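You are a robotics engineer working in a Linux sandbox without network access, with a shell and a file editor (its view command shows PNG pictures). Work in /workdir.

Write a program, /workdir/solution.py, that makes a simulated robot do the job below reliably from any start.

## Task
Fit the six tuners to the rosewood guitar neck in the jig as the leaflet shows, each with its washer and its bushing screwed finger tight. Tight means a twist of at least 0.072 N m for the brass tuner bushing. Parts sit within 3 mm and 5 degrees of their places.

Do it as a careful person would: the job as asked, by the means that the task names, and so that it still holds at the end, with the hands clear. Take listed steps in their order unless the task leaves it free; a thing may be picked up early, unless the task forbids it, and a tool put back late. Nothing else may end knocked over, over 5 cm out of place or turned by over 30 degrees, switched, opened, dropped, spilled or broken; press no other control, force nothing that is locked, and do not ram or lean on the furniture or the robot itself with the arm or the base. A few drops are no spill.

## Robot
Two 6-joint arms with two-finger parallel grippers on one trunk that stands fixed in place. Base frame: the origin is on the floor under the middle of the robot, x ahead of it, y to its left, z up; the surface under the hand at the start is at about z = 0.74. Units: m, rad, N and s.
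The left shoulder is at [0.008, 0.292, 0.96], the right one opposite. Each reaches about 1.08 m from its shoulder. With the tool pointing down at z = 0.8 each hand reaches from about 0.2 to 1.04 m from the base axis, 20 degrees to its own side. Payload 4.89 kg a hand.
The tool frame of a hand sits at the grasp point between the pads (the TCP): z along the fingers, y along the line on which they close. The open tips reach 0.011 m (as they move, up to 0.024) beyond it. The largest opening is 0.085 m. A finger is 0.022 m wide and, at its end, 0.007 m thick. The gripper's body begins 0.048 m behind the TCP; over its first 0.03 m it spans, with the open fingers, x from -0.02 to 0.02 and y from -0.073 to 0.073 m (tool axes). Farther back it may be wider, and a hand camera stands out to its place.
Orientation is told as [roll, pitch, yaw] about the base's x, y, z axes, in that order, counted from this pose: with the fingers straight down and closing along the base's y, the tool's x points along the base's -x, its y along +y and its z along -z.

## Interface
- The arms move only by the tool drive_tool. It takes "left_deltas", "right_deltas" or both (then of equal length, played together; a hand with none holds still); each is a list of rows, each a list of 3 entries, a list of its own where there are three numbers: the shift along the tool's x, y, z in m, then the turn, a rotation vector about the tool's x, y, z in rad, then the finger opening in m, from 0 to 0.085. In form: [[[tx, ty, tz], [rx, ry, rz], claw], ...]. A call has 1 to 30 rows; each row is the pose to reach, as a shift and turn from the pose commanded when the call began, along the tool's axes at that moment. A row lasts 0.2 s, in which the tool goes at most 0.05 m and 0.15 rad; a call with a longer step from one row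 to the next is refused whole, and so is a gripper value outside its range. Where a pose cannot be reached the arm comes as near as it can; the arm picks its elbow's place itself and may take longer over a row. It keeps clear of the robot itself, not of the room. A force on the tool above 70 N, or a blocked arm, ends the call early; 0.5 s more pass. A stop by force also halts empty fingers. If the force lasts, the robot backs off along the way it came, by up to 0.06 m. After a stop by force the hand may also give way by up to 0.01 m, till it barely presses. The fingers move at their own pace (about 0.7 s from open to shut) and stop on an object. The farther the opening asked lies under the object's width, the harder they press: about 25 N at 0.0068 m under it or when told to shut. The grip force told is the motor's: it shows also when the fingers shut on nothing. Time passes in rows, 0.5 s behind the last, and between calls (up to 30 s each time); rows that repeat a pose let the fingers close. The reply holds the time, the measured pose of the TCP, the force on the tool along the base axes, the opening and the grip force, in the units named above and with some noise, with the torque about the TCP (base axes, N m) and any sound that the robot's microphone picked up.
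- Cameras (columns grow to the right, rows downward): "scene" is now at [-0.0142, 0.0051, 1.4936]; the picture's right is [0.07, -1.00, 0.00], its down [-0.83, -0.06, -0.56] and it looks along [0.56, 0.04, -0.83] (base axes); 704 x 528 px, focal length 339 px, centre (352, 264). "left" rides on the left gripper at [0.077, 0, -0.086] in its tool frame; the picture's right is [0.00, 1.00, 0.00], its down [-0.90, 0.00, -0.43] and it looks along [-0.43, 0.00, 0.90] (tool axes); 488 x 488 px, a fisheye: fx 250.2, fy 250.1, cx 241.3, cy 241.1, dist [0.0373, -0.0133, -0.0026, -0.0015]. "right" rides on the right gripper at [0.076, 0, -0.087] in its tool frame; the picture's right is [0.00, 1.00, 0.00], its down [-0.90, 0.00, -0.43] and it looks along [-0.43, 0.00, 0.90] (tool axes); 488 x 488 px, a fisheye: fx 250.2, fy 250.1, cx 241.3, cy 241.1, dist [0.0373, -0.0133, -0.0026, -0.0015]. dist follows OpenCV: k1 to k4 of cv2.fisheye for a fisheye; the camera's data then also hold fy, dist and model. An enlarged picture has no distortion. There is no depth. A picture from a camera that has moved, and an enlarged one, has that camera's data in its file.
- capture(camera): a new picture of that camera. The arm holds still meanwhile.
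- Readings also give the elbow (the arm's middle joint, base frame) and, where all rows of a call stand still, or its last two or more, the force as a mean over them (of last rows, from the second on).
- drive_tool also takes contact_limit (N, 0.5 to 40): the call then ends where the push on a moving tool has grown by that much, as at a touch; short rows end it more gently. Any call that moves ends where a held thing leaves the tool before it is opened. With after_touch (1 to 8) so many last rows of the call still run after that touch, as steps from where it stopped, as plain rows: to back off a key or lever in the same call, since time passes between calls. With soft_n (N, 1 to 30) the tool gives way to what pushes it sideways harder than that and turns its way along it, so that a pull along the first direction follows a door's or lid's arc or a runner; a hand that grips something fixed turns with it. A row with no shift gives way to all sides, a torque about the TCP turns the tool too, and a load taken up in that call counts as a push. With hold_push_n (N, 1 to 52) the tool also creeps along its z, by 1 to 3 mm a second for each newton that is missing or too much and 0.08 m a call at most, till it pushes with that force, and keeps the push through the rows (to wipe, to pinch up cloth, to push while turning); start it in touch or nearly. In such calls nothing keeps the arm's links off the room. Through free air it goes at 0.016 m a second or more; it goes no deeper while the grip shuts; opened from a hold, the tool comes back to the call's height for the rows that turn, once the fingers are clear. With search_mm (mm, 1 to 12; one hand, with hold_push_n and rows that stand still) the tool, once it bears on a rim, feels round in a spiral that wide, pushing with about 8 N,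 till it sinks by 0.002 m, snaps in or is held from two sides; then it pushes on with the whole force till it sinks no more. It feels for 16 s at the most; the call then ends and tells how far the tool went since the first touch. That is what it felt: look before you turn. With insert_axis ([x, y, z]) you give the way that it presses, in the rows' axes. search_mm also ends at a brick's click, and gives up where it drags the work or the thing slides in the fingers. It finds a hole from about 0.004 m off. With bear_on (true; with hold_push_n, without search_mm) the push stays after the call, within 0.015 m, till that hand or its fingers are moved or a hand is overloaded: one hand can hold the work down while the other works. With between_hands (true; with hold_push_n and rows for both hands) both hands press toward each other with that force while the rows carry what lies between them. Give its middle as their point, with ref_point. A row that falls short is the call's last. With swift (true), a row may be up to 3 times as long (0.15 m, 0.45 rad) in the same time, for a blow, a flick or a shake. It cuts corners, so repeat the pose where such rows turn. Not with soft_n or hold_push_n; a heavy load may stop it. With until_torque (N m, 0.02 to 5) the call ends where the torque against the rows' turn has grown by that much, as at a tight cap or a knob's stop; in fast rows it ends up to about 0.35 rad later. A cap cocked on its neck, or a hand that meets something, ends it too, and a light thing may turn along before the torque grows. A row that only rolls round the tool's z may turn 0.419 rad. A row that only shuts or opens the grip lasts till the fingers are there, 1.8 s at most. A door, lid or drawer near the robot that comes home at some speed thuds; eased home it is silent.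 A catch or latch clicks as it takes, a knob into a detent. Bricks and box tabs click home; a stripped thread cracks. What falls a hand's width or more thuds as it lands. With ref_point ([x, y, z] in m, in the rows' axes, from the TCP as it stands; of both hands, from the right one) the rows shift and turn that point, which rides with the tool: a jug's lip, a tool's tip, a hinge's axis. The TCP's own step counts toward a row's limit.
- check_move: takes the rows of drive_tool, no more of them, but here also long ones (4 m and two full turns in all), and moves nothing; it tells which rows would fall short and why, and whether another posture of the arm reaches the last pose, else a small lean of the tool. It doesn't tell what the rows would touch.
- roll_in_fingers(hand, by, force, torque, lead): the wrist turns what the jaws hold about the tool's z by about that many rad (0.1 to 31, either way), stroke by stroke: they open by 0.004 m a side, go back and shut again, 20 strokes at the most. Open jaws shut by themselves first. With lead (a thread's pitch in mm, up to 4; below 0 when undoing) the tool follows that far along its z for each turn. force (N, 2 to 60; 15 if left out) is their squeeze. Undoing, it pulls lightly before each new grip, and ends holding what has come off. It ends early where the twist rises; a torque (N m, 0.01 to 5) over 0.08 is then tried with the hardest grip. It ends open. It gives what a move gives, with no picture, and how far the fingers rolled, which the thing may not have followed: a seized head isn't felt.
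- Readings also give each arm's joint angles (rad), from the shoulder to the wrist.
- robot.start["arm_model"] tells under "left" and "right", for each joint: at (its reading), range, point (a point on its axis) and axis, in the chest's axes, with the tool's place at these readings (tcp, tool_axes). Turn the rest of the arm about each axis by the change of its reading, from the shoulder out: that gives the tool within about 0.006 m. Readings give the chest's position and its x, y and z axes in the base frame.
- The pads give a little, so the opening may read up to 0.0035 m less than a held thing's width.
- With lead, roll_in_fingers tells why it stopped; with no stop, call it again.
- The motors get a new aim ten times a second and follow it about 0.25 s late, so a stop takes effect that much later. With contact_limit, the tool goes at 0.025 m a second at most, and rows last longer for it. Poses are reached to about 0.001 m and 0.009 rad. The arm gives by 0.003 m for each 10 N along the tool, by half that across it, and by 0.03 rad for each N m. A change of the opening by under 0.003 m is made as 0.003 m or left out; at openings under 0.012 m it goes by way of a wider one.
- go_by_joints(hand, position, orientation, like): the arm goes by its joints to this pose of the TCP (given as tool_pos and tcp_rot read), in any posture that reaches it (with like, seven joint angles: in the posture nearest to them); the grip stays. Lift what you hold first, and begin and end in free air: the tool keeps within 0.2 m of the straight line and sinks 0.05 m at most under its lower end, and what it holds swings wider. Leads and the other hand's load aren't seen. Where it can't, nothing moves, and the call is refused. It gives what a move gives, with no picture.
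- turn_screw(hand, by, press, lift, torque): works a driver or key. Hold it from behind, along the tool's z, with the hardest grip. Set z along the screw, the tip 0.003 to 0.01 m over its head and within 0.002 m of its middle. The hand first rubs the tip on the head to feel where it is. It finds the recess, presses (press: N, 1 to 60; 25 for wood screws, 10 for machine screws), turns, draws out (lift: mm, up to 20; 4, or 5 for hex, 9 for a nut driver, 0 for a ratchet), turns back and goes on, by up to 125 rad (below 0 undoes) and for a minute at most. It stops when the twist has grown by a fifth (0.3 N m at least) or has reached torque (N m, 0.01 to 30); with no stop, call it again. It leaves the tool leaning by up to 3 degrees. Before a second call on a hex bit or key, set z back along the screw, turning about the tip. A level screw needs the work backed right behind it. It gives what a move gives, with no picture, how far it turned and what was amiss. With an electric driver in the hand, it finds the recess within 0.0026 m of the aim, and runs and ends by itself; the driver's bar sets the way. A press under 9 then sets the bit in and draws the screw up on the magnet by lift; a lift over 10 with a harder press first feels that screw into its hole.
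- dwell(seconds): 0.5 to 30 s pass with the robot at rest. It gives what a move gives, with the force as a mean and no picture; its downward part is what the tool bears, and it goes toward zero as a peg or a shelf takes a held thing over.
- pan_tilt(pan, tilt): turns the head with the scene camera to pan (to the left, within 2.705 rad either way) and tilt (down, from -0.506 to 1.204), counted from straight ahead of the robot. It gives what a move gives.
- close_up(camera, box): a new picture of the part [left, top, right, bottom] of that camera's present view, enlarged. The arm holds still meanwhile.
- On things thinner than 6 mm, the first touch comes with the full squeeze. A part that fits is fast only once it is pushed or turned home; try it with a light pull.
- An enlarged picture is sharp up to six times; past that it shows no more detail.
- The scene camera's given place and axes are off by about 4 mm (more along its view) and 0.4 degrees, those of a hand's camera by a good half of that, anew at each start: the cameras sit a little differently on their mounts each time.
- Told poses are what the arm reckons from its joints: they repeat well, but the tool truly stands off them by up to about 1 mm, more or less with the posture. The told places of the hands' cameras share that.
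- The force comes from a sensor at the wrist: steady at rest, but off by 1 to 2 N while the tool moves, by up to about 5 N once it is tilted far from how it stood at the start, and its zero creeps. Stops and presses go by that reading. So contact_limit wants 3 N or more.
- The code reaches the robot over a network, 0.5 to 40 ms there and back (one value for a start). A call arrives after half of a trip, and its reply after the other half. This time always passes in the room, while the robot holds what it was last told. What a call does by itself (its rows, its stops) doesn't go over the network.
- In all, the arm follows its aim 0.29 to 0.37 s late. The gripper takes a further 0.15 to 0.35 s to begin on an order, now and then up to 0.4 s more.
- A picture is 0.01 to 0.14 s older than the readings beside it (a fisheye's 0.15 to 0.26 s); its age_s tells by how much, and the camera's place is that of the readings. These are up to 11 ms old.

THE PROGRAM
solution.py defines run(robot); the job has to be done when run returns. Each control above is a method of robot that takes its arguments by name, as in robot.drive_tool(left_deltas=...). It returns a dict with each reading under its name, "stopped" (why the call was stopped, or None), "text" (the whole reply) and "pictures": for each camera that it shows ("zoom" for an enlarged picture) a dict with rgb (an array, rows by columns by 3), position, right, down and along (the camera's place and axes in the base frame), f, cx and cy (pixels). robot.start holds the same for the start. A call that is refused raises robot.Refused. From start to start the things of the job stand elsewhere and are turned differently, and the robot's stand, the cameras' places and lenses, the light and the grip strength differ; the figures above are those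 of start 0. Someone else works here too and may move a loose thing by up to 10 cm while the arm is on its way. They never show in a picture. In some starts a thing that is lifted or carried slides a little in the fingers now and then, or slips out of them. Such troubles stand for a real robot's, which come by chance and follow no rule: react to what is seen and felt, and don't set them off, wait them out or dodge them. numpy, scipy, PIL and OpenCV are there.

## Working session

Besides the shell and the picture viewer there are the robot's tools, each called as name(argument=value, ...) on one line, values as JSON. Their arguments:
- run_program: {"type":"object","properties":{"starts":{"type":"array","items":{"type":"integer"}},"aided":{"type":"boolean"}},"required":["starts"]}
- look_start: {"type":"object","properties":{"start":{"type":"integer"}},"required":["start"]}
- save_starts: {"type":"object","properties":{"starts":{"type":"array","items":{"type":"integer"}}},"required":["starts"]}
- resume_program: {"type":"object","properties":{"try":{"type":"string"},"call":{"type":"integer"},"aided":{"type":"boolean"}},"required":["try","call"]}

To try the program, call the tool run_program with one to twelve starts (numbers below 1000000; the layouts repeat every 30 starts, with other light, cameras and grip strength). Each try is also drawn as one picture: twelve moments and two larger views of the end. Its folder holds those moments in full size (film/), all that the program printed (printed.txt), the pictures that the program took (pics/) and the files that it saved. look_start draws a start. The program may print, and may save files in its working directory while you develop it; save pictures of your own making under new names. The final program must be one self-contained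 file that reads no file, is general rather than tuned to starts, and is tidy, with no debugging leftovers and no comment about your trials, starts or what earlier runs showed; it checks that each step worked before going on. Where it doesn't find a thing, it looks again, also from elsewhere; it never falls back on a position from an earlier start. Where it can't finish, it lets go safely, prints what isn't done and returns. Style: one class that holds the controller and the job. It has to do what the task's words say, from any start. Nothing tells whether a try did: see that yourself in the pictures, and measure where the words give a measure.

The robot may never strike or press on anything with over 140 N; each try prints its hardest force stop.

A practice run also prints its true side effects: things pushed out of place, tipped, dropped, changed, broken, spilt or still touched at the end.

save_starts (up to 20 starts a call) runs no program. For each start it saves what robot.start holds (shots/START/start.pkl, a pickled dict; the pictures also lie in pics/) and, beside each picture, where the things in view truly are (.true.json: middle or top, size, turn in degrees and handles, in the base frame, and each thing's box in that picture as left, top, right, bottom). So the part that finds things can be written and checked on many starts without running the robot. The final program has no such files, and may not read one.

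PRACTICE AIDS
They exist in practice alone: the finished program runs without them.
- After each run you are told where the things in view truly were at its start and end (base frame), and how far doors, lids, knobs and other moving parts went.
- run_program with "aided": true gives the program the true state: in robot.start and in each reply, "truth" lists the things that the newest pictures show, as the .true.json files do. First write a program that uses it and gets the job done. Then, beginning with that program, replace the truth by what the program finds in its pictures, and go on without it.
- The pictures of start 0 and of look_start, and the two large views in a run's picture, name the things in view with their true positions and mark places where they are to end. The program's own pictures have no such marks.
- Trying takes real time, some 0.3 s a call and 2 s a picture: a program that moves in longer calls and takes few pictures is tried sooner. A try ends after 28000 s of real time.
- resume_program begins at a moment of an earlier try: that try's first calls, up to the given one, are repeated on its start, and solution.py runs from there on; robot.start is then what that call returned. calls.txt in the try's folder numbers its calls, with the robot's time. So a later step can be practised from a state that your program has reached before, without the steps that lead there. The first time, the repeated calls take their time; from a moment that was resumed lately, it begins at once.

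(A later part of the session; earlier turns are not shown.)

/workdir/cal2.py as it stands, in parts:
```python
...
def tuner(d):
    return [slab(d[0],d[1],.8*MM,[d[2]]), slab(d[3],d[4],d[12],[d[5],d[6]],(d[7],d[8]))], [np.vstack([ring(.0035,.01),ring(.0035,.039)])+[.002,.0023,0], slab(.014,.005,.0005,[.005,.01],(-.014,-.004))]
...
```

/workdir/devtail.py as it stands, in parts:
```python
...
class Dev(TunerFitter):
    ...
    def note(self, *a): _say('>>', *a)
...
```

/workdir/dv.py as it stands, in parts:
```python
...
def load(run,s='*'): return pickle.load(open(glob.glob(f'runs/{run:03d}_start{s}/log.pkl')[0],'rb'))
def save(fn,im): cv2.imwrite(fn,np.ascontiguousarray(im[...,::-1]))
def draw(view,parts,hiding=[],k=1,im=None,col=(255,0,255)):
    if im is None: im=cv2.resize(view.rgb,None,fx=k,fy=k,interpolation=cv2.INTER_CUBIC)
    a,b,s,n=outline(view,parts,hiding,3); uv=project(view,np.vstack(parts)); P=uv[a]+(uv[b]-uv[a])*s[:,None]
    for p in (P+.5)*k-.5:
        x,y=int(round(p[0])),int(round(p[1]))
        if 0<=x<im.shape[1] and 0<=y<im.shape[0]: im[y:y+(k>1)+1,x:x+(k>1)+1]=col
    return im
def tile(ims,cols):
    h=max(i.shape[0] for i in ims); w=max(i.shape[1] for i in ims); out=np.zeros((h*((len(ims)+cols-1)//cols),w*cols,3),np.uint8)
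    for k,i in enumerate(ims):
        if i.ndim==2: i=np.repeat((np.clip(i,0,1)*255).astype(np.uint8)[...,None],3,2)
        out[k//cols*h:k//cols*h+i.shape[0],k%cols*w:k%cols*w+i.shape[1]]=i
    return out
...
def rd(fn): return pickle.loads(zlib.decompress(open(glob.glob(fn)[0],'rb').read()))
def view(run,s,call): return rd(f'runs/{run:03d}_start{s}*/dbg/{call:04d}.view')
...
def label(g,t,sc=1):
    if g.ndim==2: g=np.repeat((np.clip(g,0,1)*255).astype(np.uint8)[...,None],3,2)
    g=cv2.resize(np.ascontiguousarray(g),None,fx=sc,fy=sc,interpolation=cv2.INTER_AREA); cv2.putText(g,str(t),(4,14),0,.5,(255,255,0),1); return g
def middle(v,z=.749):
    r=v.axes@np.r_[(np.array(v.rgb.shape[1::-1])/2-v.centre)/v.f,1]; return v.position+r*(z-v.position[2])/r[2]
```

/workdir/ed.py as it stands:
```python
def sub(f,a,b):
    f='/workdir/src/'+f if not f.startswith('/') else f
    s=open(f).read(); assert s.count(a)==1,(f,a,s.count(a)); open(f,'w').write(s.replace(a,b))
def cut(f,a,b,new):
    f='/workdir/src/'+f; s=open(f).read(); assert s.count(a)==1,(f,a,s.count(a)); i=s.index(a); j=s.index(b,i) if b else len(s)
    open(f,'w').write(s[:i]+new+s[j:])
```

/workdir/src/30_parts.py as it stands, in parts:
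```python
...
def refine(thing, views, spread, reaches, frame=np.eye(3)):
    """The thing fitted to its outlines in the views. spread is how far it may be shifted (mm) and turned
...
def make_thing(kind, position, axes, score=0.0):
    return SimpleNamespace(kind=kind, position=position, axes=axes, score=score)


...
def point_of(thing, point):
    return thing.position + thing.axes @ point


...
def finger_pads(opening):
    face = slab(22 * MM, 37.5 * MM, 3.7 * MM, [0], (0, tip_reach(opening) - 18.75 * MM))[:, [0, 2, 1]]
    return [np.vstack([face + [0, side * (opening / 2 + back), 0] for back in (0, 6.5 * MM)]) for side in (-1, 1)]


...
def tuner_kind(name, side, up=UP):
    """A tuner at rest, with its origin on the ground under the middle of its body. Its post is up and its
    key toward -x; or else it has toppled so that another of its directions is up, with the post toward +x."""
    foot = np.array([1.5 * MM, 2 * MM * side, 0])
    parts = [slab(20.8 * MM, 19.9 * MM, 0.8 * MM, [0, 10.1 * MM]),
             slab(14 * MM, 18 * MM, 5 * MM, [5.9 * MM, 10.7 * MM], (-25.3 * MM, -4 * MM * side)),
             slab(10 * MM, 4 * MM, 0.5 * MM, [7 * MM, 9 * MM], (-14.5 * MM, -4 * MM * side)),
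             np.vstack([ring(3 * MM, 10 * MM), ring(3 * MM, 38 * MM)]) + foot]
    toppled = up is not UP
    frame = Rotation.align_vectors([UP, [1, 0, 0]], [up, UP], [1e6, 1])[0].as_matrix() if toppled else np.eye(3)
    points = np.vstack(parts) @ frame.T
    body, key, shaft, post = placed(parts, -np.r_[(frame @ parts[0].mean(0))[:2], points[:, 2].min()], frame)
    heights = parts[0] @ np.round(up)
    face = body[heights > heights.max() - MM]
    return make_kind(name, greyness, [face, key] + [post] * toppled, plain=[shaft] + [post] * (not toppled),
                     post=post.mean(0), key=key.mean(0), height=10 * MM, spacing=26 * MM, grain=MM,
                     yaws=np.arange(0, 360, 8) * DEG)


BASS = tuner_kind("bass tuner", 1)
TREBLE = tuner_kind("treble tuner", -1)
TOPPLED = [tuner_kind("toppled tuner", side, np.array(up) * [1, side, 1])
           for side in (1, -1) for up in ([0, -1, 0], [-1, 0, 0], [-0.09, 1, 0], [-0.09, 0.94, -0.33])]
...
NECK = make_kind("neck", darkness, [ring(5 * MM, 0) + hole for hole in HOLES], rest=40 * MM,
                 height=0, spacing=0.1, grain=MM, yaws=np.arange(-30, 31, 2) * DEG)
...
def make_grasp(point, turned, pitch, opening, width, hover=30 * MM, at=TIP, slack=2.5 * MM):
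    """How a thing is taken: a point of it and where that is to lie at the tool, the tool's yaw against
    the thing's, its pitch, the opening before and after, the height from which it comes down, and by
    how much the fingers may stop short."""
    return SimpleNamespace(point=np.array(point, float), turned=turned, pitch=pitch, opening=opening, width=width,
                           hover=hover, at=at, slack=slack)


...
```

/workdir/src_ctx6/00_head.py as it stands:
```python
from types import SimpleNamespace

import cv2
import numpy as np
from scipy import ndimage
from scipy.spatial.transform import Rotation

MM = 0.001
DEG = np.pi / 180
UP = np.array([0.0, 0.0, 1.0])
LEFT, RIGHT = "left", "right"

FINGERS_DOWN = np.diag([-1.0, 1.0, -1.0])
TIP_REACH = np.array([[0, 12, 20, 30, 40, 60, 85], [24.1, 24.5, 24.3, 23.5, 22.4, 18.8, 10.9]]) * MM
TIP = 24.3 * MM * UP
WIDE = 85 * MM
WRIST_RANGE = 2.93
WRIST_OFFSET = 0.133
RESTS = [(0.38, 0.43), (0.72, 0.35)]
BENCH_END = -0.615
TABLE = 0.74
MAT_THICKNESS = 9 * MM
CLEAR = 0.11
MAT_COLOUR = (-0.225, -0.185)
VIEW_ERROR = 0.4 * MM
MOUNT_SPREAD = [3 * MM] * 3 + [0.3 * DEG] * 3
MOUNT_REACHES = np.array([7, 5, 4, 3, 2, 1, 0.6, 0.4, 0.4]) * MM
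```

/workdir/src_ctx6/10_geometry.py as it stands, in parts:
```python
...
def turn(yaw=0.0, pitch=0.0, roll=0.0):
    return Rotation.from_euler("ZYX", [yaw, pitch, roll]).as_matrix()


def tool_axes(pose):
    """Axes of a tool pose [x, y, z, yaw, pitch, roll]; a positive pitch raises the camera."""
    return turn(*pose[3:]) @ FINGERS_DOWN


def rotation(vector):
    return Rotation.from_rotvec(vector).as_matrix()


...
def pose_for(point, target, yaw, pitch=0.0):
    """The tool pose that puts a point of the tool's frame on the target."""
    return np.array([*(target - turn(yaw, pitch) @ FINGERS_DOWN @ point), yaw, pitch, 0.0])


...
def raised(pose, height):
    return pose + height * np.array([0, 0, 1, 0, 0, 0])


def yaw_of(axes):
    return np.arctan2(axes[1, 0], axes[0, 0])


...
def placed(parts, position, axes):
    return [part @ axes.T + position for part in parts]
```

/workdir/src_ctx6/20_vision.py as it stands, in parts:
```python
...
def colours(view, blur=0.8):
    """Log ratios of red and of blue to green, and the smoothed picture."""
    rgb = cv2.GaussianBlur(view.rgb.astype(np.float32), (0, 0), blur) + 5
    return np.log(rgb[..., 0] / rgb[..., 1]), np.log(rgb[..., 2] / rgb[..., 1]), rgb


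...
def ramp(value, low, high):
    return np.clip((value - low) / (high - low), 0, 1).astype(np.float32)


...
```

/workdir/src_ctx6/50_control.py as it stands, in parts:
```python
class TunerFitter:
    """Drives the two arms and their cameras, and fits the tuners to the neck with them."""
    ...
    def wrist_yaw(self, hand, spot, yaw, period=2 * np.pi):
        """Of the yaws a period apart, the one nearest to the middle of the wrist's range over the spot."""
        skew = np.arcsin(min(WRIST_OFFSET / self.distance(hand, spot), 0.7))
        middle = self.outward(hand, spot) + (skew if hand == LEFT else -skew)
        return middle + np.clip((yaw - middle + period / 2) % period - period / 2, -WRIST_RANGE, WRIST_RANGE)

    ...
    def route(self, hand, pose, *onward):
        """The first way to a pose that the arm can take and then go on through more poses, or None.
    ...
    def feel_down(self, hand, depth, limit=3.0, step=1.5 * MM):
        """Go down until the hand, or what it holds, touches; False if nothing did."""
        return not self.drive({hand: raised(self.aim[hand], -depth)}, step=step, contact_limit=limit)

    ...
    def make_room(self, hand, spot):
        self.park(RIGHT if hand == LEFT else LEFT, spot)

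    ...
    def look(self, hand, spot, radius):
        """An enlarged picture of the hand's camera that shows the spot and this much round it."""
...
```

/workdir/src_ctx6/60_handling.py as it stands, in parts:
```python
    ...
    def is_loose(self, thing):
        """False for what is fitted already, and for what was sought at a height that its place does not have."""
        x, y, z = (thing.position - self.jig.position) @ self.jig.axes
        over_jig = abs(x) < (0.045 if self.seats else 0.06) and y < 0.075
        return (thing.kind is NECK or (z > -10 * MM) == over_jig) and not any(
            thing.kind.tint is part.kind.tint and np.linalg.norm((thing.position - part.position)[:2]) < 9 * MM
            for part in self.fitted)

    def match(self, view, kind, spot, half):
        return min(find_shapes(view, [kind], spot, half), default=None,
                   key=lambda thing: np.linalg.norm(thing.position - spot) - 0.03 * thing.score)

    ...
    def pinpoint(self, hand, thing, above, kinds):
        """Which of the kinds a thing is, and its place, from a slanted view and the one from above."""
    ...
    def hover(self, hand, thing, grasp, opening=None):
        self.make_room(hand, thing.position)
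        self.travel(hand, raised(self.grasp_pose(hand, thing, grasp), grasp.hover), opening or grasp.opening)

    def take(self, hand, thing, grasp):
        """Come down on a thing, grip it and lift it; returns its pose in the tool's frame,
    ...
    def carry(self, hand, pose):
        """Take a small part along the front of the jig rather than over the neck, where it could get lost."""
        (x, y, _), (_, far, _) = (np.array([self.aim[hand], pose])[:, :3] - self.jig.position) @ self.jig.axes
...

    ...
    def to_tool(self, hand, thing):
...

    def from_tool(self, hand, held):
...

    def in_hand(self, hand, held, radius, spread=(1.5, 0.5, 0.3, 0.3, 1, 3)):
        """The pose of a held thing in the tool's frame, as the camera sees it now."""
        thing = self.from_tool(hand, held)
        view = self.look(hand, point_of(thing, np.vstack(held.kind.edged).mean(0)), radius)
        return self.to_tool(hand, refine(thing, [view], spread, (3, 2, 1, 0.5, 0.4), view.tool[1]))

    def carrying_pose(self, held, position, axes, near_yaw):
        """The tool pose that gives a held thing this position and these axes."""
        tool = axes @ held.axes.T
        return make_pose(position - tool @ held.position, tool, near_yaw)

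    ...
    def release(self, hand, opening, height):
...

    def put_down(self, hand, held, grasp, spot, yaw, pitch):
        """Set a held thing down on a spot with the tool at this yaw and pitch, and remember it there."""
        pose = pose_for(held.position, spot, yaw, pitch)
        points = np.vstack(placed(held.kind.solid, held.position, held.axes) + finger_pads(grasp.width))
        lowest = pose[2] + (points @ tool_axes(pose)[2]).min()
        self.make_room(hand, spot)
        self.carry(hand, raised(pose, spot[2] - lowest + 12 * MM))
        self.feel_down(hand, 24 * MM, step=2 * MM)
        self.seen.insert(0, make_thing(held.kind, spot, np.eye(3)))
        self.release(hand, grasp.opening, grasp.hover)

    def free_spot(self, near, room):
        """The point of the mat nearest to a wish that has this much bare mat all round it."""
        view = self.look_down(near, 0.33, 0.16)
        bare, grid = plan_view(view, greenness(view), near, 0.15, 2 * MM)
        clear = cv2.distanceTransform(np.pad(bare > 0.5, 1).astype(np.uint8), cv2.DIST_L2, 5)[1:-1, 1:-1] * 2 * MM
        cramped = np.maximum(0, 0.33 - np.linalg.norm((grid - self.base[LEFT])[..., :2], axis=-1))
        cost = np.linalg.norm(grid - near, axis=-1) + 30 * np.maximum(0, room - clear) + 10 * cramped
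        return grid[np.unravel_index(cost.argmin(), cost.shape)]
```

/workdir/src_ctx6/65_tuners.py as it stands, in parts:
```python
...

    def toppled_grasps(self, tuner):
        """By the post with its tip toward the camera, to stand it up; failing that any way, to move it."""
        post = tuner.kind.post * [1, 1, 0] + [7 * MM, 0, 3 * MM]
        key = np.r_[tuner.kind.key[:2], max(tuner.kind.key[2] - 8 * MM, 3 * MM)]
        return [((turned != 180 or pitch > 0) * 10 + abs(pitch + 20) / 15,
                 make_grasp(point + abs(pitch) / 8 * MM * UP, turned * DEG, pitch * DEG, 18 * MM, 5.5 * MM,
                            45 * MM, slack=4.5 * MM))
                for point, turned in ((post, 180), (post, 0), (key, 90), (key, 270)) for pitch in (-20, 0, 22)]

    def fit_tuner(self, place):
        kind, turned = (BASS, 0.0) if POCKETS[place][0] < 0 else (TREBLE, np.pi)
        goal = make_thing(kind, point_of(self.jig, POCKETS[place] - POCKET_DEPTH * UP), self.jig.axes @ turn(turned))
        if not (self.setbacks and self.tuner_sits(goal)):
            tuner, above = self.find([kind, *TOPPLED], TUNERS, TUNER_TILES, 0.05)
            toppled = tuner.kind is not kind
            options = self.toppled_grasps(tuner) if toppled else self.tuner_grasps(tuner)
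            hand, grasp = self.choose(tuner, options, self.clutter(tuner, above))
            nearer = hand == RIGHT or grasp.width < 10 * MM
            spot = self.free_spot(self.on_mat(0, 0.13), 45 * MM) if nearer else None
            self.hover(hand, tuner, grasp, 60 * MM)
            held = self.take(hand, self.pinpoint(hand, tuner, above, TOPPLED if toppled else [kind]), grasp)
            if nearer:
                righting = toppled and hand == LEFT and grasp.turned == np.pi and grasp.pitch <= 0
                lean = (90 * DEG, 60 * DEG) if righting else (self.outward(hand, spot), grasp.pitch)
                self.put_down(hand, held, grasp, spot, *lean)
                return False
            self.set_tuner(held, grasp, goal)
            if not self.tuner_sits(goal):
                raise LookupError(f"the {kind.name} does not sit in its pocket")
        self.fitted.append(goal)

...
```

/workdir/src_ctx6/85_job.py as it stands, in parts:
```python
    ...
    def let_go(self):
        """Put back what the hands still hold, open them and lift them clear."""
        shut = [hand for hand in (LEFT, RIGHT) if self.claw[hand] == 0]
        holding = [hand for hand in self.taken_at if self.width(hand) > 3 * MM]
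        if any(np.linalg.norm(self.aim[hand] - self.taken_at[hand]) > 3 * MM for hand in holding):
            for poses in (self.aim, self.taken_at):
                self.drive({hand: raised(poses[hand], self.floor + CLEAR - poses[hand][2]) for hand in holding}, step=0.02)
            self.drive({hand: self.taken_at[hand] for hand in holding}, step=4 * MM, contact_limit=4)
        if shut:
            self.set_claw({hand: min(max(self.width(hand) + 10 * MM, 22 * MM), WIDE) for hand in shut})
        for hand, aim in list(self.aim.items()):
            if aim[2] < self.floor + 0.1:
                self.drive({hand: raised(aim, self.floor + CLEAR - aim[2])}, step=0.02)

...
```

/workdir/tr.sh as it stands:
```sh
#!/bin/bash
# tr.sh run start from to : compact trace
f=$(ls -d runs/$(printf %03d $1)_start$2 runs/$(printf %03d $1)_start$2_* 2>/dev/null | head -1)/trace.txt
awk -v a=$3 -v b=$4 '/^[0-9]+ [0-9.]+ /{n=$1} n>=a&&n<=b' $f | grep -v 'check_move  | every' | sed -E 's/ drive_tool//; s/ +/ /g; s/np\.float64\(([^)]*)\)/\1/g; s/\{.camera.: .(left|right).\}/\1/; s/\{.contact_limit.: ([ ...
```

```bash
cd /workdir && cat > t3.py <<'E'
from dv import *
import re
from multiprocessing import Pool
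exec(''.join(l for f in sorted(glob.glob('src/[5-8]*.py')) for l in open(f) if not l.rstrip().endswith('#dev')))
J=TunerFitter.__new__(TunerFitter); J.floor=.749; J.base={LEFT:np.array([.06,.42,.96])}; J.seats=[]; J.fitted=[]; J.setbacks=0
def pale(view):
    red, blue, _ = colours(view, 0.6)
    return ramp(np.hypot(red - 0.02, 0.7 * (blue + 0.08)), 0.21, 0.1)
def job(s):
    L=open(f'runs/033_start{s}/trace.txt').read().split('\n'); n=0; out=[]; done=[]
    for l in L:
        m=re.match(r'(\d+) [\d.]+ ',l)
        if m:n=int(m[1])
        if l.startswith('>> close') and 'toppled' in l:
            sc=[float(x) for x in re.findall(r", ([\d.]+)\)",l)]; up=[float(x) for x in re.findall(r"(?:bass|treble) tuner', ([\d.]+)\)",l)]
            if max(sc)<.33 or max(up+[0])>.8: continue
            v=view(33,s,n); c=middle(v)
            if any(np.linalg.norm(c-d)<.004 and abs(x-max(sc))<.06 for d,x in done): continue
            done.append((c,max(sc)))
            row=[]
            for tint in (greyness,pale):
                for k in TOPPLED: k.tint=tint
                F=[(k,refine(m,[v],(2,2,0,0,0,8),(2,1.5,1,.5))) for k,m in enumerate(J.match(v,k,c,.03) for k in TOPPLED) if m]
                row.append(max(F,key=lambda f:f[1].score) if F else None)
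            b=row[1] or row[0]
            if b: out.append((s,n,[(r[0],round(r[1].score,2)) if r else (0,0) for r in row],draw(v,placed(b[1].kind.solid,b[1].position,b[1].axes))))
    return out
R=sum(Pool(2).map(job,[2,9,22,24,25,26,27,28]),[])
pickle.dump(R,open('v/t3.pkl','wb')); print(len(R))
E
time python3 t3.py; cat > e.py <<'E'
from dv import *
R=pickle.load(open('v/t3.pkl','rb')); R.sort(key=lambda r:-r[2][1][1])
print([(r[2][0][1],r[2][1][1]) for r in R].__repr__().replace('np.float64','').replace('0.','.').replace('((','(').replace('))',')').replace('), (',' '))
Q=[r for r in R if .4<r[2][1][1]<.68 or r[2][0][1]>.42 and r[2][1][1]<.68]; print(len(Q))
save('v/a.png',tile([label(r[3],f'{r[0]}:{r[1]} {r[2][0][0]}:{r[2][0][1]} {r[2][1][0]}:{r[2][1][1]}',.42) for r in Q[:42]],7))
E
python3 e.py
```

```text
92
[(.85 .91 .75 .86 .67 .76 .8 .76 .68 .74 .63 .73 .76 .72 .59 .72 .66 .72 .62 .71 .64 .7 .79 .69 .66 .68 .81 .67 .76 .67 .87 .66 .66 .66 .66 .66 .48 .65 .63 .65 .53 .65 .6 .65 .69 .65 .58 .64 .62 .64 .55 .64 .65 .63 .5 .63 .52 .63 .65 .62 .76 .62 .67 .62 .61 .62 .64 .61 .64 .61 .67 .61 .59 .61 .7 .61 .52 .6 .68 .6 .58 .59 .66 .59 .65 .59 .66 .59 .66 .59 .66 .58 .62 .58 .65 .57 .7 .57 .68 .56 .48 .56 .63 .55 .64 .54 .66 .52 0, (.46 .31 .37 .36 .35 .24 .33 .36 .33 .29 .33 .21 .33 .28 .31 .28 .31 .27 .31 .28 .31 .31 .31 .28 .3 .28 .3 .29 .29 .27 .29 .28 .28 .25 .27 .21 .27 .23 .26 .25 .25 .28 .24 .23 .24 .23 .24 .18 .23 .26 .22 .27 .22 .23 .2 .27 .19 .35), 0 .32), 0 .32), 0 .38), 0 .49), 0 .67), 0 .28), 0 .33), 0 .31), 0)]
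44
real	0m59.950s
user	1m52.450s
sys	0m2.757s
```

View /workdir/v/a.png

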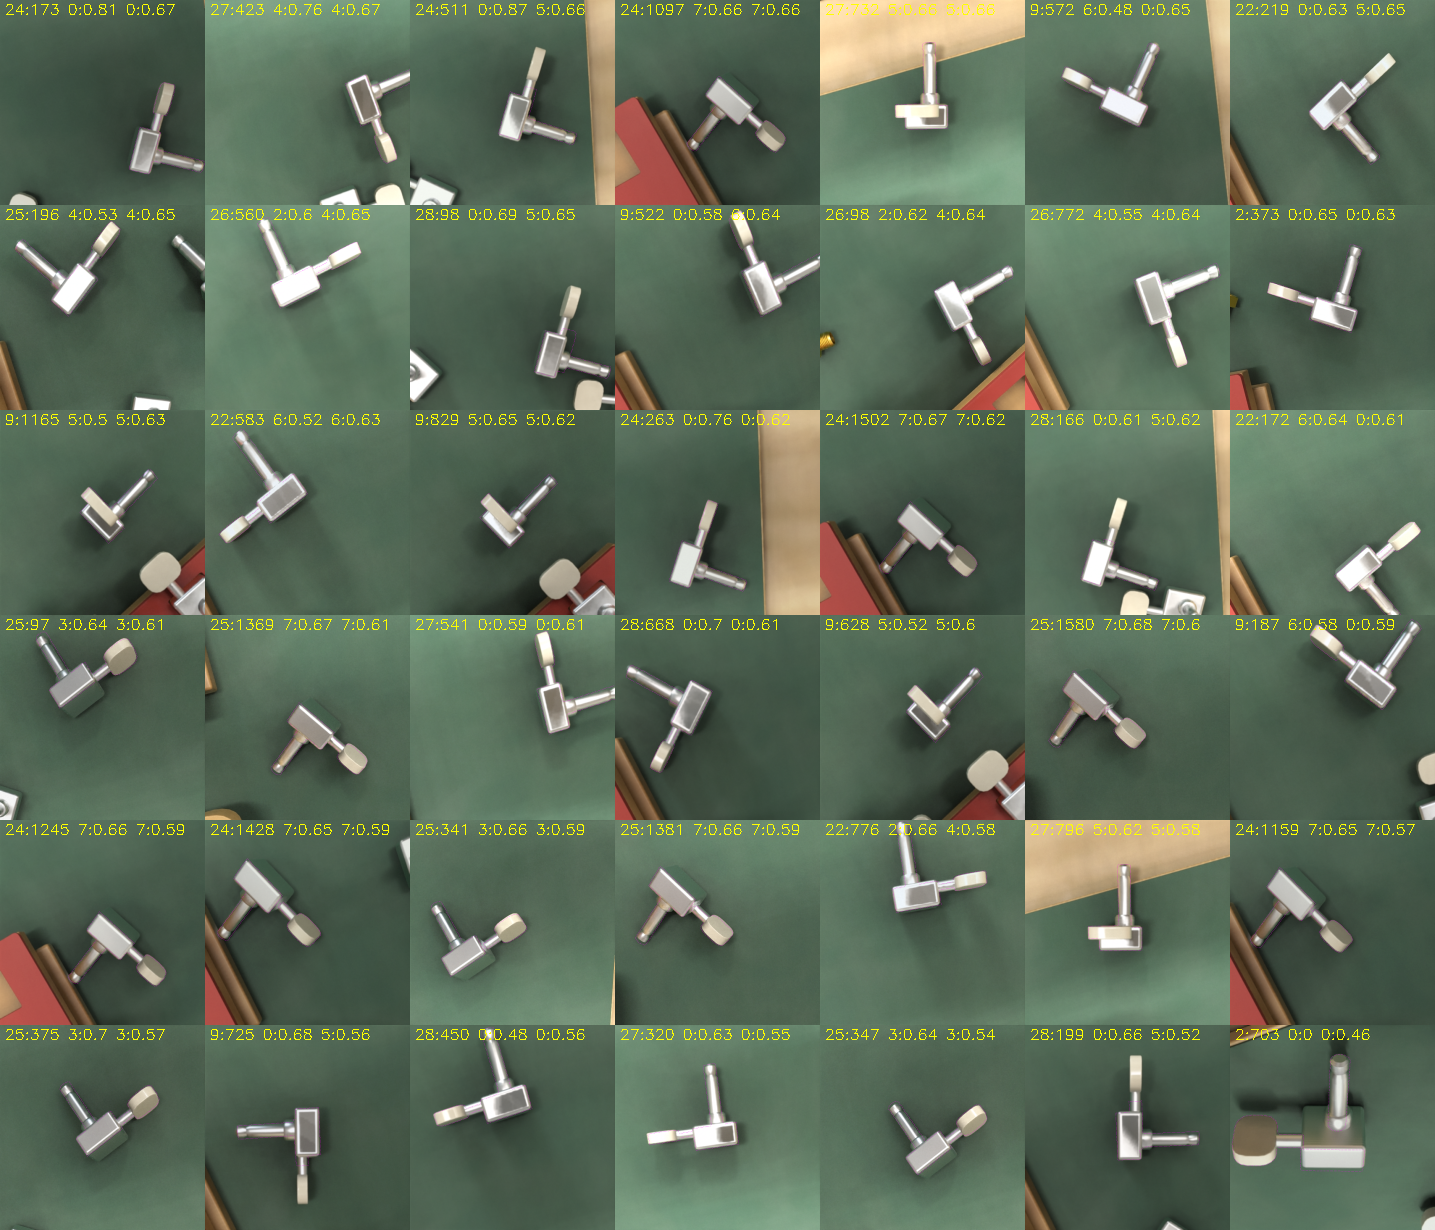

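```bash
cd /workdir && cat > e.py <<'E'
from ed import *
sub('30_parts.py','''post=post.mean(0), key=key.mean(0), height=10 * MM, spacing=26 * MM, grain=MM,
                     yaws=np.arange(0, 360, 8) * DEG)''','''post=post.mean(0), key=key.mean(0), height=10 * MM, spacing=26 * MM, grain=MM,
                     least=0.43 if toppled else 0.5, yaws=np.arange(0, 360, 8) * DEG)''')
sub('00_head.py','BENCH_END = -0.615\n','BENCH_END = -0.615\nBENCH_FRONT = -0.22\n')
sub('60_handling.py','''        """False for what is fitted already, and for what was sought at a height that its place does not have."""''',
'''        """False for what is fitted already, and for what was sought at a height that its place does not have."""''')
sub('60_handling.py','''        return (thing.kind is NECK or (z > -10 * MM) == over_jig) and not any(''','''        return x > BENCH_FRONT and (thing.kind is NECK or (z > -10 * MM) == over_jig) and not any(''')
cut('60_handling.py','    def in_hand(','    def carrying_pose','''    def in_hand(self, hand, held, radius):
        """The pose of a held thing in the tool's frame as the camera sees it now; it may have slid down."""
        thing = self.from_tool(hand, held)
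        view = self.look(hand, point_of(thing, np.vstack(held.kind.edged).mean(0)), radius)
        fits = [refine(make_thing(thing.kind, thing.position - slid * MM * UP, thing.axes), [view],
                       (1.5, 0.5, 2 if slid else 0.3, 0.3, 1, 3), (3, 2, 1, 0.5, 0.4), view.tool[1])
                for slid in (0, 3, 7)]
        self.note("in hand", [((f.position - thing.position).round(4) * 1000, round(float(f.score), 2)) for f in fits])  #dev
        return self.to_tool(hand, max(fits, key=lambda fit: fit.score + 0.12 * (fit is fits[0])))

''')
cut('60_handling.py','    def put_down(','    def free_spot','''    def put_down(self, hand, held, grasp, spot, yaw, pitch):
        """Set a held thing down on a spot with the tool at this pitch, and at this yaw or as near to it
        as the arm can; remember it there."""
        points = np.vstack(placed(held.kind.solid, held.position, held.axes) + finger_pads(grasp.width))
        self.make_room(hand, spot)
        for aside in np.radians([0, -25, 25, -60, 60, -120, 120]):
            pose = pose_for(held.position, spot, self.wrist_yaw(hand, spot, yaw + aside), pitch)
            pose[2] = spot[2] - (points @ tool_axes(pose)[2]).min() + 12 * MM
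            if self.route(hand, pose, raised(pose, -15 * MM)):
                break
        else:
            raise LookupError(f"the {held.kind.name} cannot be put down")
        self.carry(hand, pose)
        self.feel_down(hand, 24 * MM, step=2 * MM)
        self.seen.insert(0, make_thing(held.kind, spot, np.eye(3)))
        self.release(hand, grasp.opening, grasp.hover)

''')
cut('65_tuners.py','    def toppled_grasps(','    def fit_tuner','''    def toppled_grasps(self, tuner):
        """By the post with its tip toward the camera, to stand it up; failing that any way, to move it.
        At the post the fingers feel their way down to the ground."""
        post = tuner.kind.post * [1, 1, 0] + [5 * MM, 0, -6 * MM]
        key = np.r_[tuner.kind.key[:2], max(tuner.kind.key[2] - 6 * MM, 3 * MM)]
        return [((turned != 180 or pitch > 0) * 10 + abs(pitch + 20) / 15,
                 make_grasp(point, turned * DEG, pitch * DEG, 19 * MM, 5.5 * MM, 55 * MM, slack=slack * MM))
                for point, turned, slack in ((post, 180, 11), (post, 0, 11), (key, 90, 4), (key, 270, 4))
                for pitch in (-20, 0, 22)]

''')
sub('65_tuners.py','''            self.hover(hand, tuner, grasp, 60 * MM)
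            held = self.take(hand, self.pinpoint(hand, tuner, above, TOPPLED if toppled else [kind]), grasp)
''','''            self.hover(hand, tuner, grasp, 60 * MM)
            held = self.take(hand, tuner if toppled else self.pinpoint(hand, tuner, above, [kind]), grasp)
''')
sub('85_job.py','step=4 * MM, contact_limit=4)','step=2 * MM, contact_limit=3)')
E
python3 e.py; cat > t4.py <<'E'
from dv import *
import re
exec(''.join(l for f in sorted(glob.glob('src/[5-8]*.py')) for l in open(f) if not l.rstrip().endswith('#dev')))
for f in sorted(glob.glob('runs/03[23]_start*/trace.txt')):
    n=0; r=int(f[5:8]); s=f.split('start')[1].split('/')[0]
    for l in open(f):
        m=re.match(r'(\d+) [\d.]+ ',l)
        if m:n=int(m[1])
        if l.startswith('>> held') and l.count('[')==1:
            p=np.array(l.split('[')[1].split(']')[0].split(),float)/1000; sc=float(l.split(']')[1])
            if sc>.88: continue
            v=rd(f'runs/{r:03d}_start{s}/dbg/{n:04d}.view'); P,A=v.tool
            c=middle(v,.79)
            best=[]
            for kind,yaw in ((BASS,0),(TREBLE,np.pi)):
                fits=[refine(make_thing(kind,P+A@[0,0,.0298]-slid*MM*UP,turn(yaw_of(A@FINGERS_DOWN)+yaw)),[v],(1.5,.5,2 if slid else .3,.3,1,3),(3,2,1,.5,.4),A) for slid in (0,3,7)]
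                best.append((max(f.score for f in fits),[(((f.position-P)@A*1000).round(1).tolist(),round(float(f.score),2)) for f in fits]))
            print(r,s,n,round(sc,2),max(best)[1])
E
python3 t4.py
```

```text
32 15 280 0.74 [([0.1, 0.0, 29.9], 0.74), ([-1.9, 0.2, 33.3], 0.98), ([-0.4, 0.3, 35.6], 0.1)]
32 16 85 0.86 [([-0.2, 0.1, 30.2], 0.86), ([-0.3, 0.1, 30.4], 0.87), ([-0.3, 0.1, 30.4], 0.87)]
32 16 155 0.83 [([-0.1, 0.0, 29.9], 0.86), ([-1.2, -0.0, 31.2], 0.9), ([-1.5, 0.1, 35.1], 0.4)]
32 16 232 0.85 [([-0.1, 0.1, 30.2], 0.84), ([-0.2, 0.1, 30.4], 0.84), ([-0.2, 0.1, 30.4], 0.85)]
32 22 123 0.76 [([0.7, 0.5, 30.0], 0.78), ([-0.6, -0.4, 32.3], 0.77), ([-0.3, -0.0, 34.3], 0.62)]
32 5 315 0.7 [([-0.0, -0.0, 29.8], 0.72), ([-2.4, 0.0, 34.3], 0.78), ([-3.2, 0.4, 35.4], 0.88)]
32 6 119 0.68 [([0.4, -0.1, 29.6], 0.67), ([0.4, -0.1, 29.5], 0.68), ([0.4, -0.1, 29.6], 0.67)]
33 2 214 0.54 [([2.7, 0.0, 29.7], 0.67), ([1.4, -0.1, 32.9], 0.48), ([-0.4, 0.4, 36.2], 0.38)]
```

```bash
cd /workdir && cat > t4.py <<'E'
from dv import *
ims=[]
for r,s,n,kind,yaw in ((33,2,214,BASS,0),(32,5,315,TREBLE,np.pi),(32,15,280,TREBLE,np.pi),(32,22,123,BASS,0),(32,6,119,BASS,0),(32,16,155,BASS,0)):
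    v=rd(f'runs/{r:03d}_start{s}/dbg/{n:04d}.view'); P,A=v.tool
    fits=[refine(make_thing(kind,P+A@[dx*MM,0,.0298]-slid*MM*UP,turn(yaw_of(A@FINGERS_DOWN)+yaw)),[v],(2,.5,2,.3,pit,3),(3,2,1,.5,.4),A) for slid in (0,3,6) for dx in (-2,0,2,4) for pit in (1,5)]
    fits.sort(key=lambda f:-f.score)
    print(r,s,n,[(((f.position-P)@A*1000).round(1).tolist(),np.degrees(Rotation.from_matrix(A.T@f.axes@turn(-yaw)@FINGERS_DOWN).as_rotvec()).round(1).tolist(),round(float(f.score),2)) for f in fits[:3]])
    b=fits[0]; ims.append(label(draw(v,placed(kind.solid,b.position,b.axes)),n))
save('v/a.png',tile(ims,3))
E
python3 t4.py; ./tr.sh 32 5 308 324 150 | grep -v "^T\|check_move"
```

```text
33 2 214 [([-1.6, -0.6, 34.5], [-0.2, -9.0, 1.4], 0.82), ([-1.6, -0.6, 34.5], [-0.2, -9.0, 1.4], 0.82), ([-1.5, -0.6, 34.5], [-0.2, -8.9, 1.4], 0.82)]
32 5 315 [([1.9, -0.2, 29.2], [0.3, 5.3, 0.4], 0.98), ([1.1, -0.5, 30.2], [0.3, 4.7, 0.4], 0.96), ([2.9, -0.1, 28.0], [0.3, 5.9, 0.3], 0.96)]
32 15 280 [([1.1, 0.0, 29.5], [-0.1, 3.9, 0.7], 1.0), ([-2.5, 0.1, 34.1], [-0.1, 0.7, 0.7], 0.98), ([-1.5, 0.3, 32.7], [-0.1, 1.6, 0.7], 0.98)]
32 22 123 [([-1.0, -0.1, 31.6], [0.2, -5.6, 0.2], 0.98), ([-1.0, -0.1, 31.6], [0.2, -5.6, 0.2], 0.98), ([-1.0, -0.1, 31.6], [0.2, -5.6, 0.2], 0.98)]
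32 6 119 [([-0.7, -0.2, 24.6], [0.4, -11.0, -0.3], 1.0), ([-0.6, -0.2, 24.6], [0.4, -11.0, -0.3], 1.0), ([-0.6, -0.2, 24.6], [0.4, -10.9, -0.3], 1.0)]
32 16 155 [([-0.4, 0.1, 30.2], [-0.1, -1.3, 0.0], 0.85), ([-0.4, 0.1, 30.2], [-0.1, -1.3, 0.0], 0.85), ([-0.4, 0.1, 30.2], [-0.1, -1.2, 0.0], 0.85)]
308 324.4 l [ 520.3 409.5 778.8 3197.2 4. 4. ] w20.1 g29.1 F[0.4, 0.1, 0.1] M[-0.05, 0.06, 0.0] 
309 326.0 l [ 520.4 409.4 819.2 3197.2 -2. 2. ] w20.1 g28.5 F[0.4, -0.1, -1.0] M[-0.01, 0.06, -0.01] 
311 327.0 l [ 520.5 409.5 859.2 3197.2 -4. 2. ] w20.1 g28.6 F[-0.2, 0.2, -0.6] M[-0.04, -0.04, -0.01] 
312 331.6 l [427.5 229.9 859. 421. 3. 3. ] w20.1 g28.4 F[-0.4, 0.0, -0.5] M[-0.01, -0.05, 0.0] 
313 332.8 l [413.3 203.2 858.7 3. 2. 5. ] w20.1 g28.9 F[0.4, 0.0, -1.1] M[-0.01, 0.06, 0.01] 
314 334.4 l [412.6 203.1 818.8 5. 2. 5. ] w20.1 g28.9 F[-0.2, -0.2, -0.3] M[0.02, -0.04, 0.03] 
315 334.4 close_up left
 fit 0315_43 [ 0.25 -0.01 0.01 -0.07 -0.58 6.65 0. 0. ] [0.7]
>> held [ 0.1113 -0.0257 29.5066] 0.7045454545454546
316 335.7 l [412.9 203.1 809. 5. 2. 5. ] w20.1 g28.7 F[-0.1, -0.1, -0.5] M[-0.01, -0.01, 0.03] 
317 337.2 CL3.0 l [412.8 203. 805.5 5. 2. 5. ] w20.1 g28.6 F[0.2, 0.2, 0.3] M[-0.07, -0.01, 0.01] | TOUCH
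>> depth [-0.0744 -0.0348 2.3939]
318 338.4 l [412.8 203. 805.5 5. 2. 5. ] w26.1 g0.1 F[0.3, 0.2, -0.2] M[-0.06, 0.04, 0.02] 
319 339.6 l [412.8 203. 805.5 5. 2. 5. ] w26.1 g0.1 F[0.1, 0.1, 0.1] M[-0.03, 0.01, 0.02] 
320 340.8 l [413.1 203.2 850.4 5. 5. 5. ] w26.1 g0.0 F[-0.3, -0.1, -0.7] M[-0.01, -0.04, -0.01] 
322 341.6 l [413. 203.1 858.6 4. 7. 5. ] w26.1 g0.1 F[0.9, -0.1, -0.5] M[-0.01, 0.12, -0.01] 
323 343.7 l [413.4 203. 859.1 875. 2. 3. ] w39.9 g0.1 F[-0.2, -0.4, -0.2] M[0.04, -0.02, 0.01] 
324 345.1 l [413.2 203. 847. 872. 2. 3. ] w39.9 g0.1 F[-0.2, -0.2, -0.1] M[0.02, -0.04, 0.01] 
```

View /workdir/v/a.png

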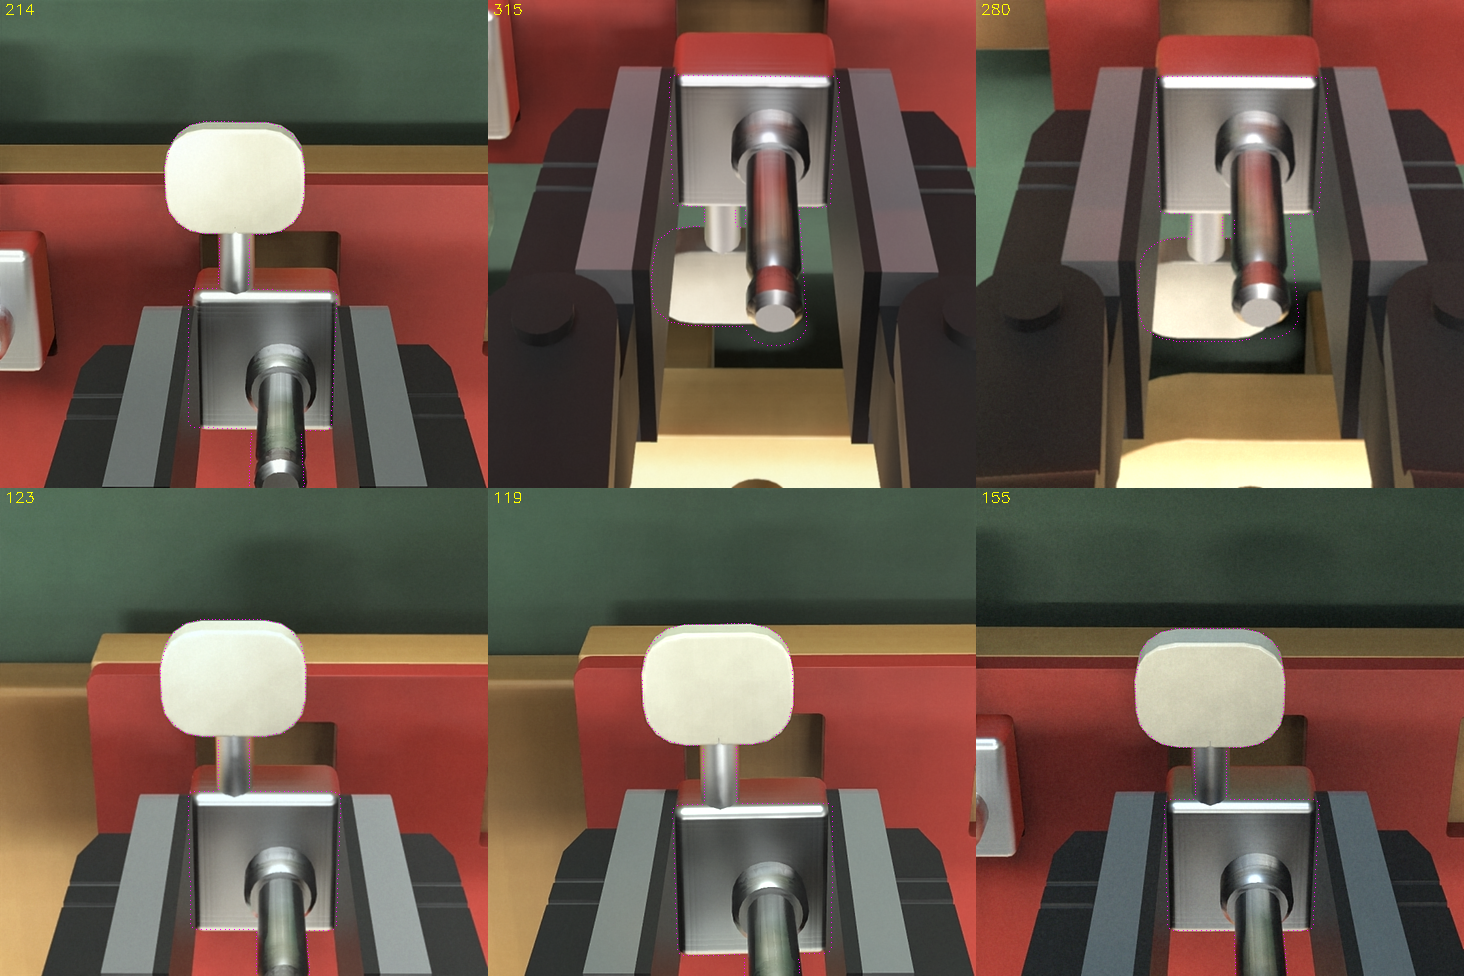

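```bash
cd /workdir && cat > t4.py <<'E'
from dv import *
ims=[]
for r,s,n,kind,yaw in ((33,2,214,BASS,0),(32,5,315,TREBLE,np.pi),(32,15,280,TREBLE,np.pi),(32,22,123,BASS,0),(32,6,119,BASS,0),(32,16,155,BASS,0),(32,16,85,BASS,0),(32,16,232,TREBLE,np.pi)):
    v=rd(f'runs/{r:03d}_start{s}/dbg/{n:04d}.view'); P,A=v.tool
    th=make_thing(kind,P+A@[0,0,.0298],turn(yaw_of(A@FINGERS_DOWN)+yaw)); piv=P+A@(TIP-3*MM*UP)
    fits=[]
    for d in (0,-8,8,-18,18):
        R=rotation(A[:,1]*d*DEG)
        fits.append(refine(make_thing(kind,piv+R@(th.position-piv),R@th.axes),[v],(1.5,.5,1 if d else .3,.3,5 if d else 1,3),(3,2,1,.5,.4),A))
    print(r,s,n,*[(((f.position-P)@A*1000).round(1).tolist()[::2],np.degrees(Rotation.from_matrix(A.T@f.axes@turn(-yaw)@FINGERS_DOWN).as_rotvec()).round(1).tolist()[1],round(float(f.score),2)) for f in fits])
    b=max(fits,key=lambda f:f.score); ims.append(label(draw(v,placed(kind.solid,b.position,b.axes)),n))
save('v/a.png',tile(ims[:3],3))
E
python3 t4.py
```

```text
33 2 214 ([2.6, 29.8], -2.8, 0.54) ([-1.5, 32.0], -13.3, 0.82) ([-0.7, 33.7], -6.9, 0.92) ([-1.5, 31.7], -14.0, 0.83) ([2.7, 29.5], 17.5, 0.16)
32 5 315 ([-0.0, 29.8], -0.1, 0.72) ([-2.2, 29.3], -9.0, 0.86) ([1.9, 29.2], 5.3, 0.96) ([-2.7, 29.7], -9.7, 0.86) ([2.4, 28.6], 5.7, 0.98)
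32 15 280 ([0.1, 29.9], 1.0, 0.74) ([0.2, 30.6], 3.1, 0.98) ([1.1, 29.6], 3.9, 1.0) ([-3.8, 29.1], -14.8, 1.0) ([1.7, 28.7], 4.5, 1.0)
32 22 123 ([0.7, 30.0], -2.3, 0.78) ([-1.0, 31.6], -5.6, 0.98) ([-0.9, 31.6], -5.6, 0.97) ([-1.0, 31.6], -5.7, 0.98) ([1.1, 29.0], 17.6, 0.23)
32 6 119 ([0.4, 29.6], 0.0, 0.67) ([-0.7, 25.4], -9.6, 1.0) ([0.3, 29.3], -0.8, 0.67) ([-0.7, 25.0], -10.6, 1.0) ([1.2, 28.2], 3.4, 0.58)
32 16 155 ([-0.3, 30.1], -1.1, 0.83) ([-0.5, 30.2], -1.3, 0.85) ([-0.4, 30.2], -1.2, 0.83) ([-1.2, 27.9], -6.8, 0.85) ([0.6, 29.1], 5.4, 0.55)
32 16 85 ([-0.2, 30.2], -1.6, 0.86) ([-0.3, 30.4], -1.8, 0.87) ([-0.3, 30.4], -1.8, 0.86) ([-1.0, 27.8], -7.9, 0.86) ([0.6, 29.4], 4.3, 0.48)
32 16 232 ([0.2, 29.9], 1.5, 0.8) ([-0.2, 30.4], 1.2, 0.79) ([0.7, 29.3], 2.0, 0.78) ([-3.7, 29.1], -14.4, 0.72) ([3.5, 29.7], 11.9, 0.69)
```

```bash
cd /workdir && cat > e.py <<'E'
from ed import *
cut('60_handling.py','    def in_hand(','    def carrying_pose','''    def in_hand(self, hand, held, radius):
        """The pose of a held thing in the tool's frame, as the camera sees it now."""
        thing = self.from_tool(hand, held)
        view = self.look(hand, point_of(thing, np.vstack(held.kind.edged).mean(0)), radius)
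        thing = refine(thing, [view], (1.5, 0.5, 0.3, 0.3, 1, 3), (3, 2, 1, 0.5, 0.4), view.tool[1])
        self.note("in hand", thing.score)  #dev
        if thing.score < thing.kind.least + 0.1:
            raise LookupError(f"the {thing.kind.name} has slid in the fingers")
        return self.to_tool(hand, thing)

''')
E
python3 e.py; grep -h ">> held" runs/03[0-3]_start*/trace.txt | grep "\] \[" | awk '{print $NF}' | sort -n | head -8; cat x_flat031.py | head -40
```

```text
0.794360902255639
0.7975369458128079
0.8372063968015993
0.8378831417624522
0.8453634085213033
0.8508771929824561
0.8539282990083905
0.8588250517598344
def flat(job):
    rng = np.random.default_rng(int(job.pose(RIGHT)[0] * 1e4))
    washer, above = job.find([WASHER], [WASHER], FRONT_TILES, 0.04)
    spot = job.free_spot(job.on_mat(-0.0, 0.13), 0.035)
    washer.axes = job.jig.axes
    hand, grasp = job.choose(washer, job.washer_grasps(), job.clutter(washer, above))
    job.hover(hand, washer, grasp)
    held = job.take(hand, job.pinpoint(hand, washer, above, [WASHER]), grasp)
    job.put_down(hand, held, grasp, spot, 0, 0)
    pos = spot
    f = open('flat.txt', 'w')
    job.travel(hand, pose_for(TIP, pos + 0.012 * UP, 0), 21 * MM)
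    held = True
    for n in range(45):
        mode = rng.choice(['A', 'A', 'B', 'C'])
        press = rng.choice([0.7, 1.5, 3, 6]); w = rng.choice([14.0, 13.6, 13.2, 12.8]); pre = rng.choice([18, 21])
        if n % 15 == 14: mode, press, w = 'A', 9, 0
        if held:
            job.claw[hand] = 26 * MM; job.move(hand, pose_for(TIP, pos + 0.025 * UP, 0), hold=3)
            v = job.look(hand, pos, 0.03); t = job.match(v, WASHER, pos, 0.02)
            if t is None: print('lost'); return
            pos = refine(t, [v], (2, 2, 0, 0, 0, 0), (2, 1, 0.5)).position
        job.claw[hand] = (w if mode == 'B' else pre) * MM
        job.move(hand, pose_for(TIP, pos + 0.004 * UP, 0), hold=4)
        if mode == 'B':
            job.settle(hand, TIP, pos + 0.004 * UP)
            job.drive({hand: raised(job.aim[hand], -(4 + press) * MM)}, step=MM, hold=2)
        else:
            job.drive({hand: raised(job.aim[hand], pos[2] - job.pose(hand)[2] + TIP[2] - press * MM)}, step=1.5 * MM, hold=2)
        z0, f0 = job.pose(hand)[2], job.now['left_wrist_force'][2]
        job.claw[hand] = w * MM
        a = (0, 0, 0)
        if mode == 'C':
            here = job.aim[hand]; path = [here] * 3 + [raised(here, k * 2 * MM) for k in range(1, 9)]
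            job.call('drive_tool', left_deltas=job.rows(hand, path)); job.aim[hand] = path[-1]
        else:
            if mode == 'A': job.drive({hand: job.aim[hand]})
            a = (job.width(hand) * 1000, job.now['left_finger_force'], job.now['left_wrist_force'][2])
            job.drive({hand: raised(job.aim[hand], 0.012 + press * MM)}, step=0.002)
        b = (job.width(hand) * 1000, job.now['left_finger_force'])
```

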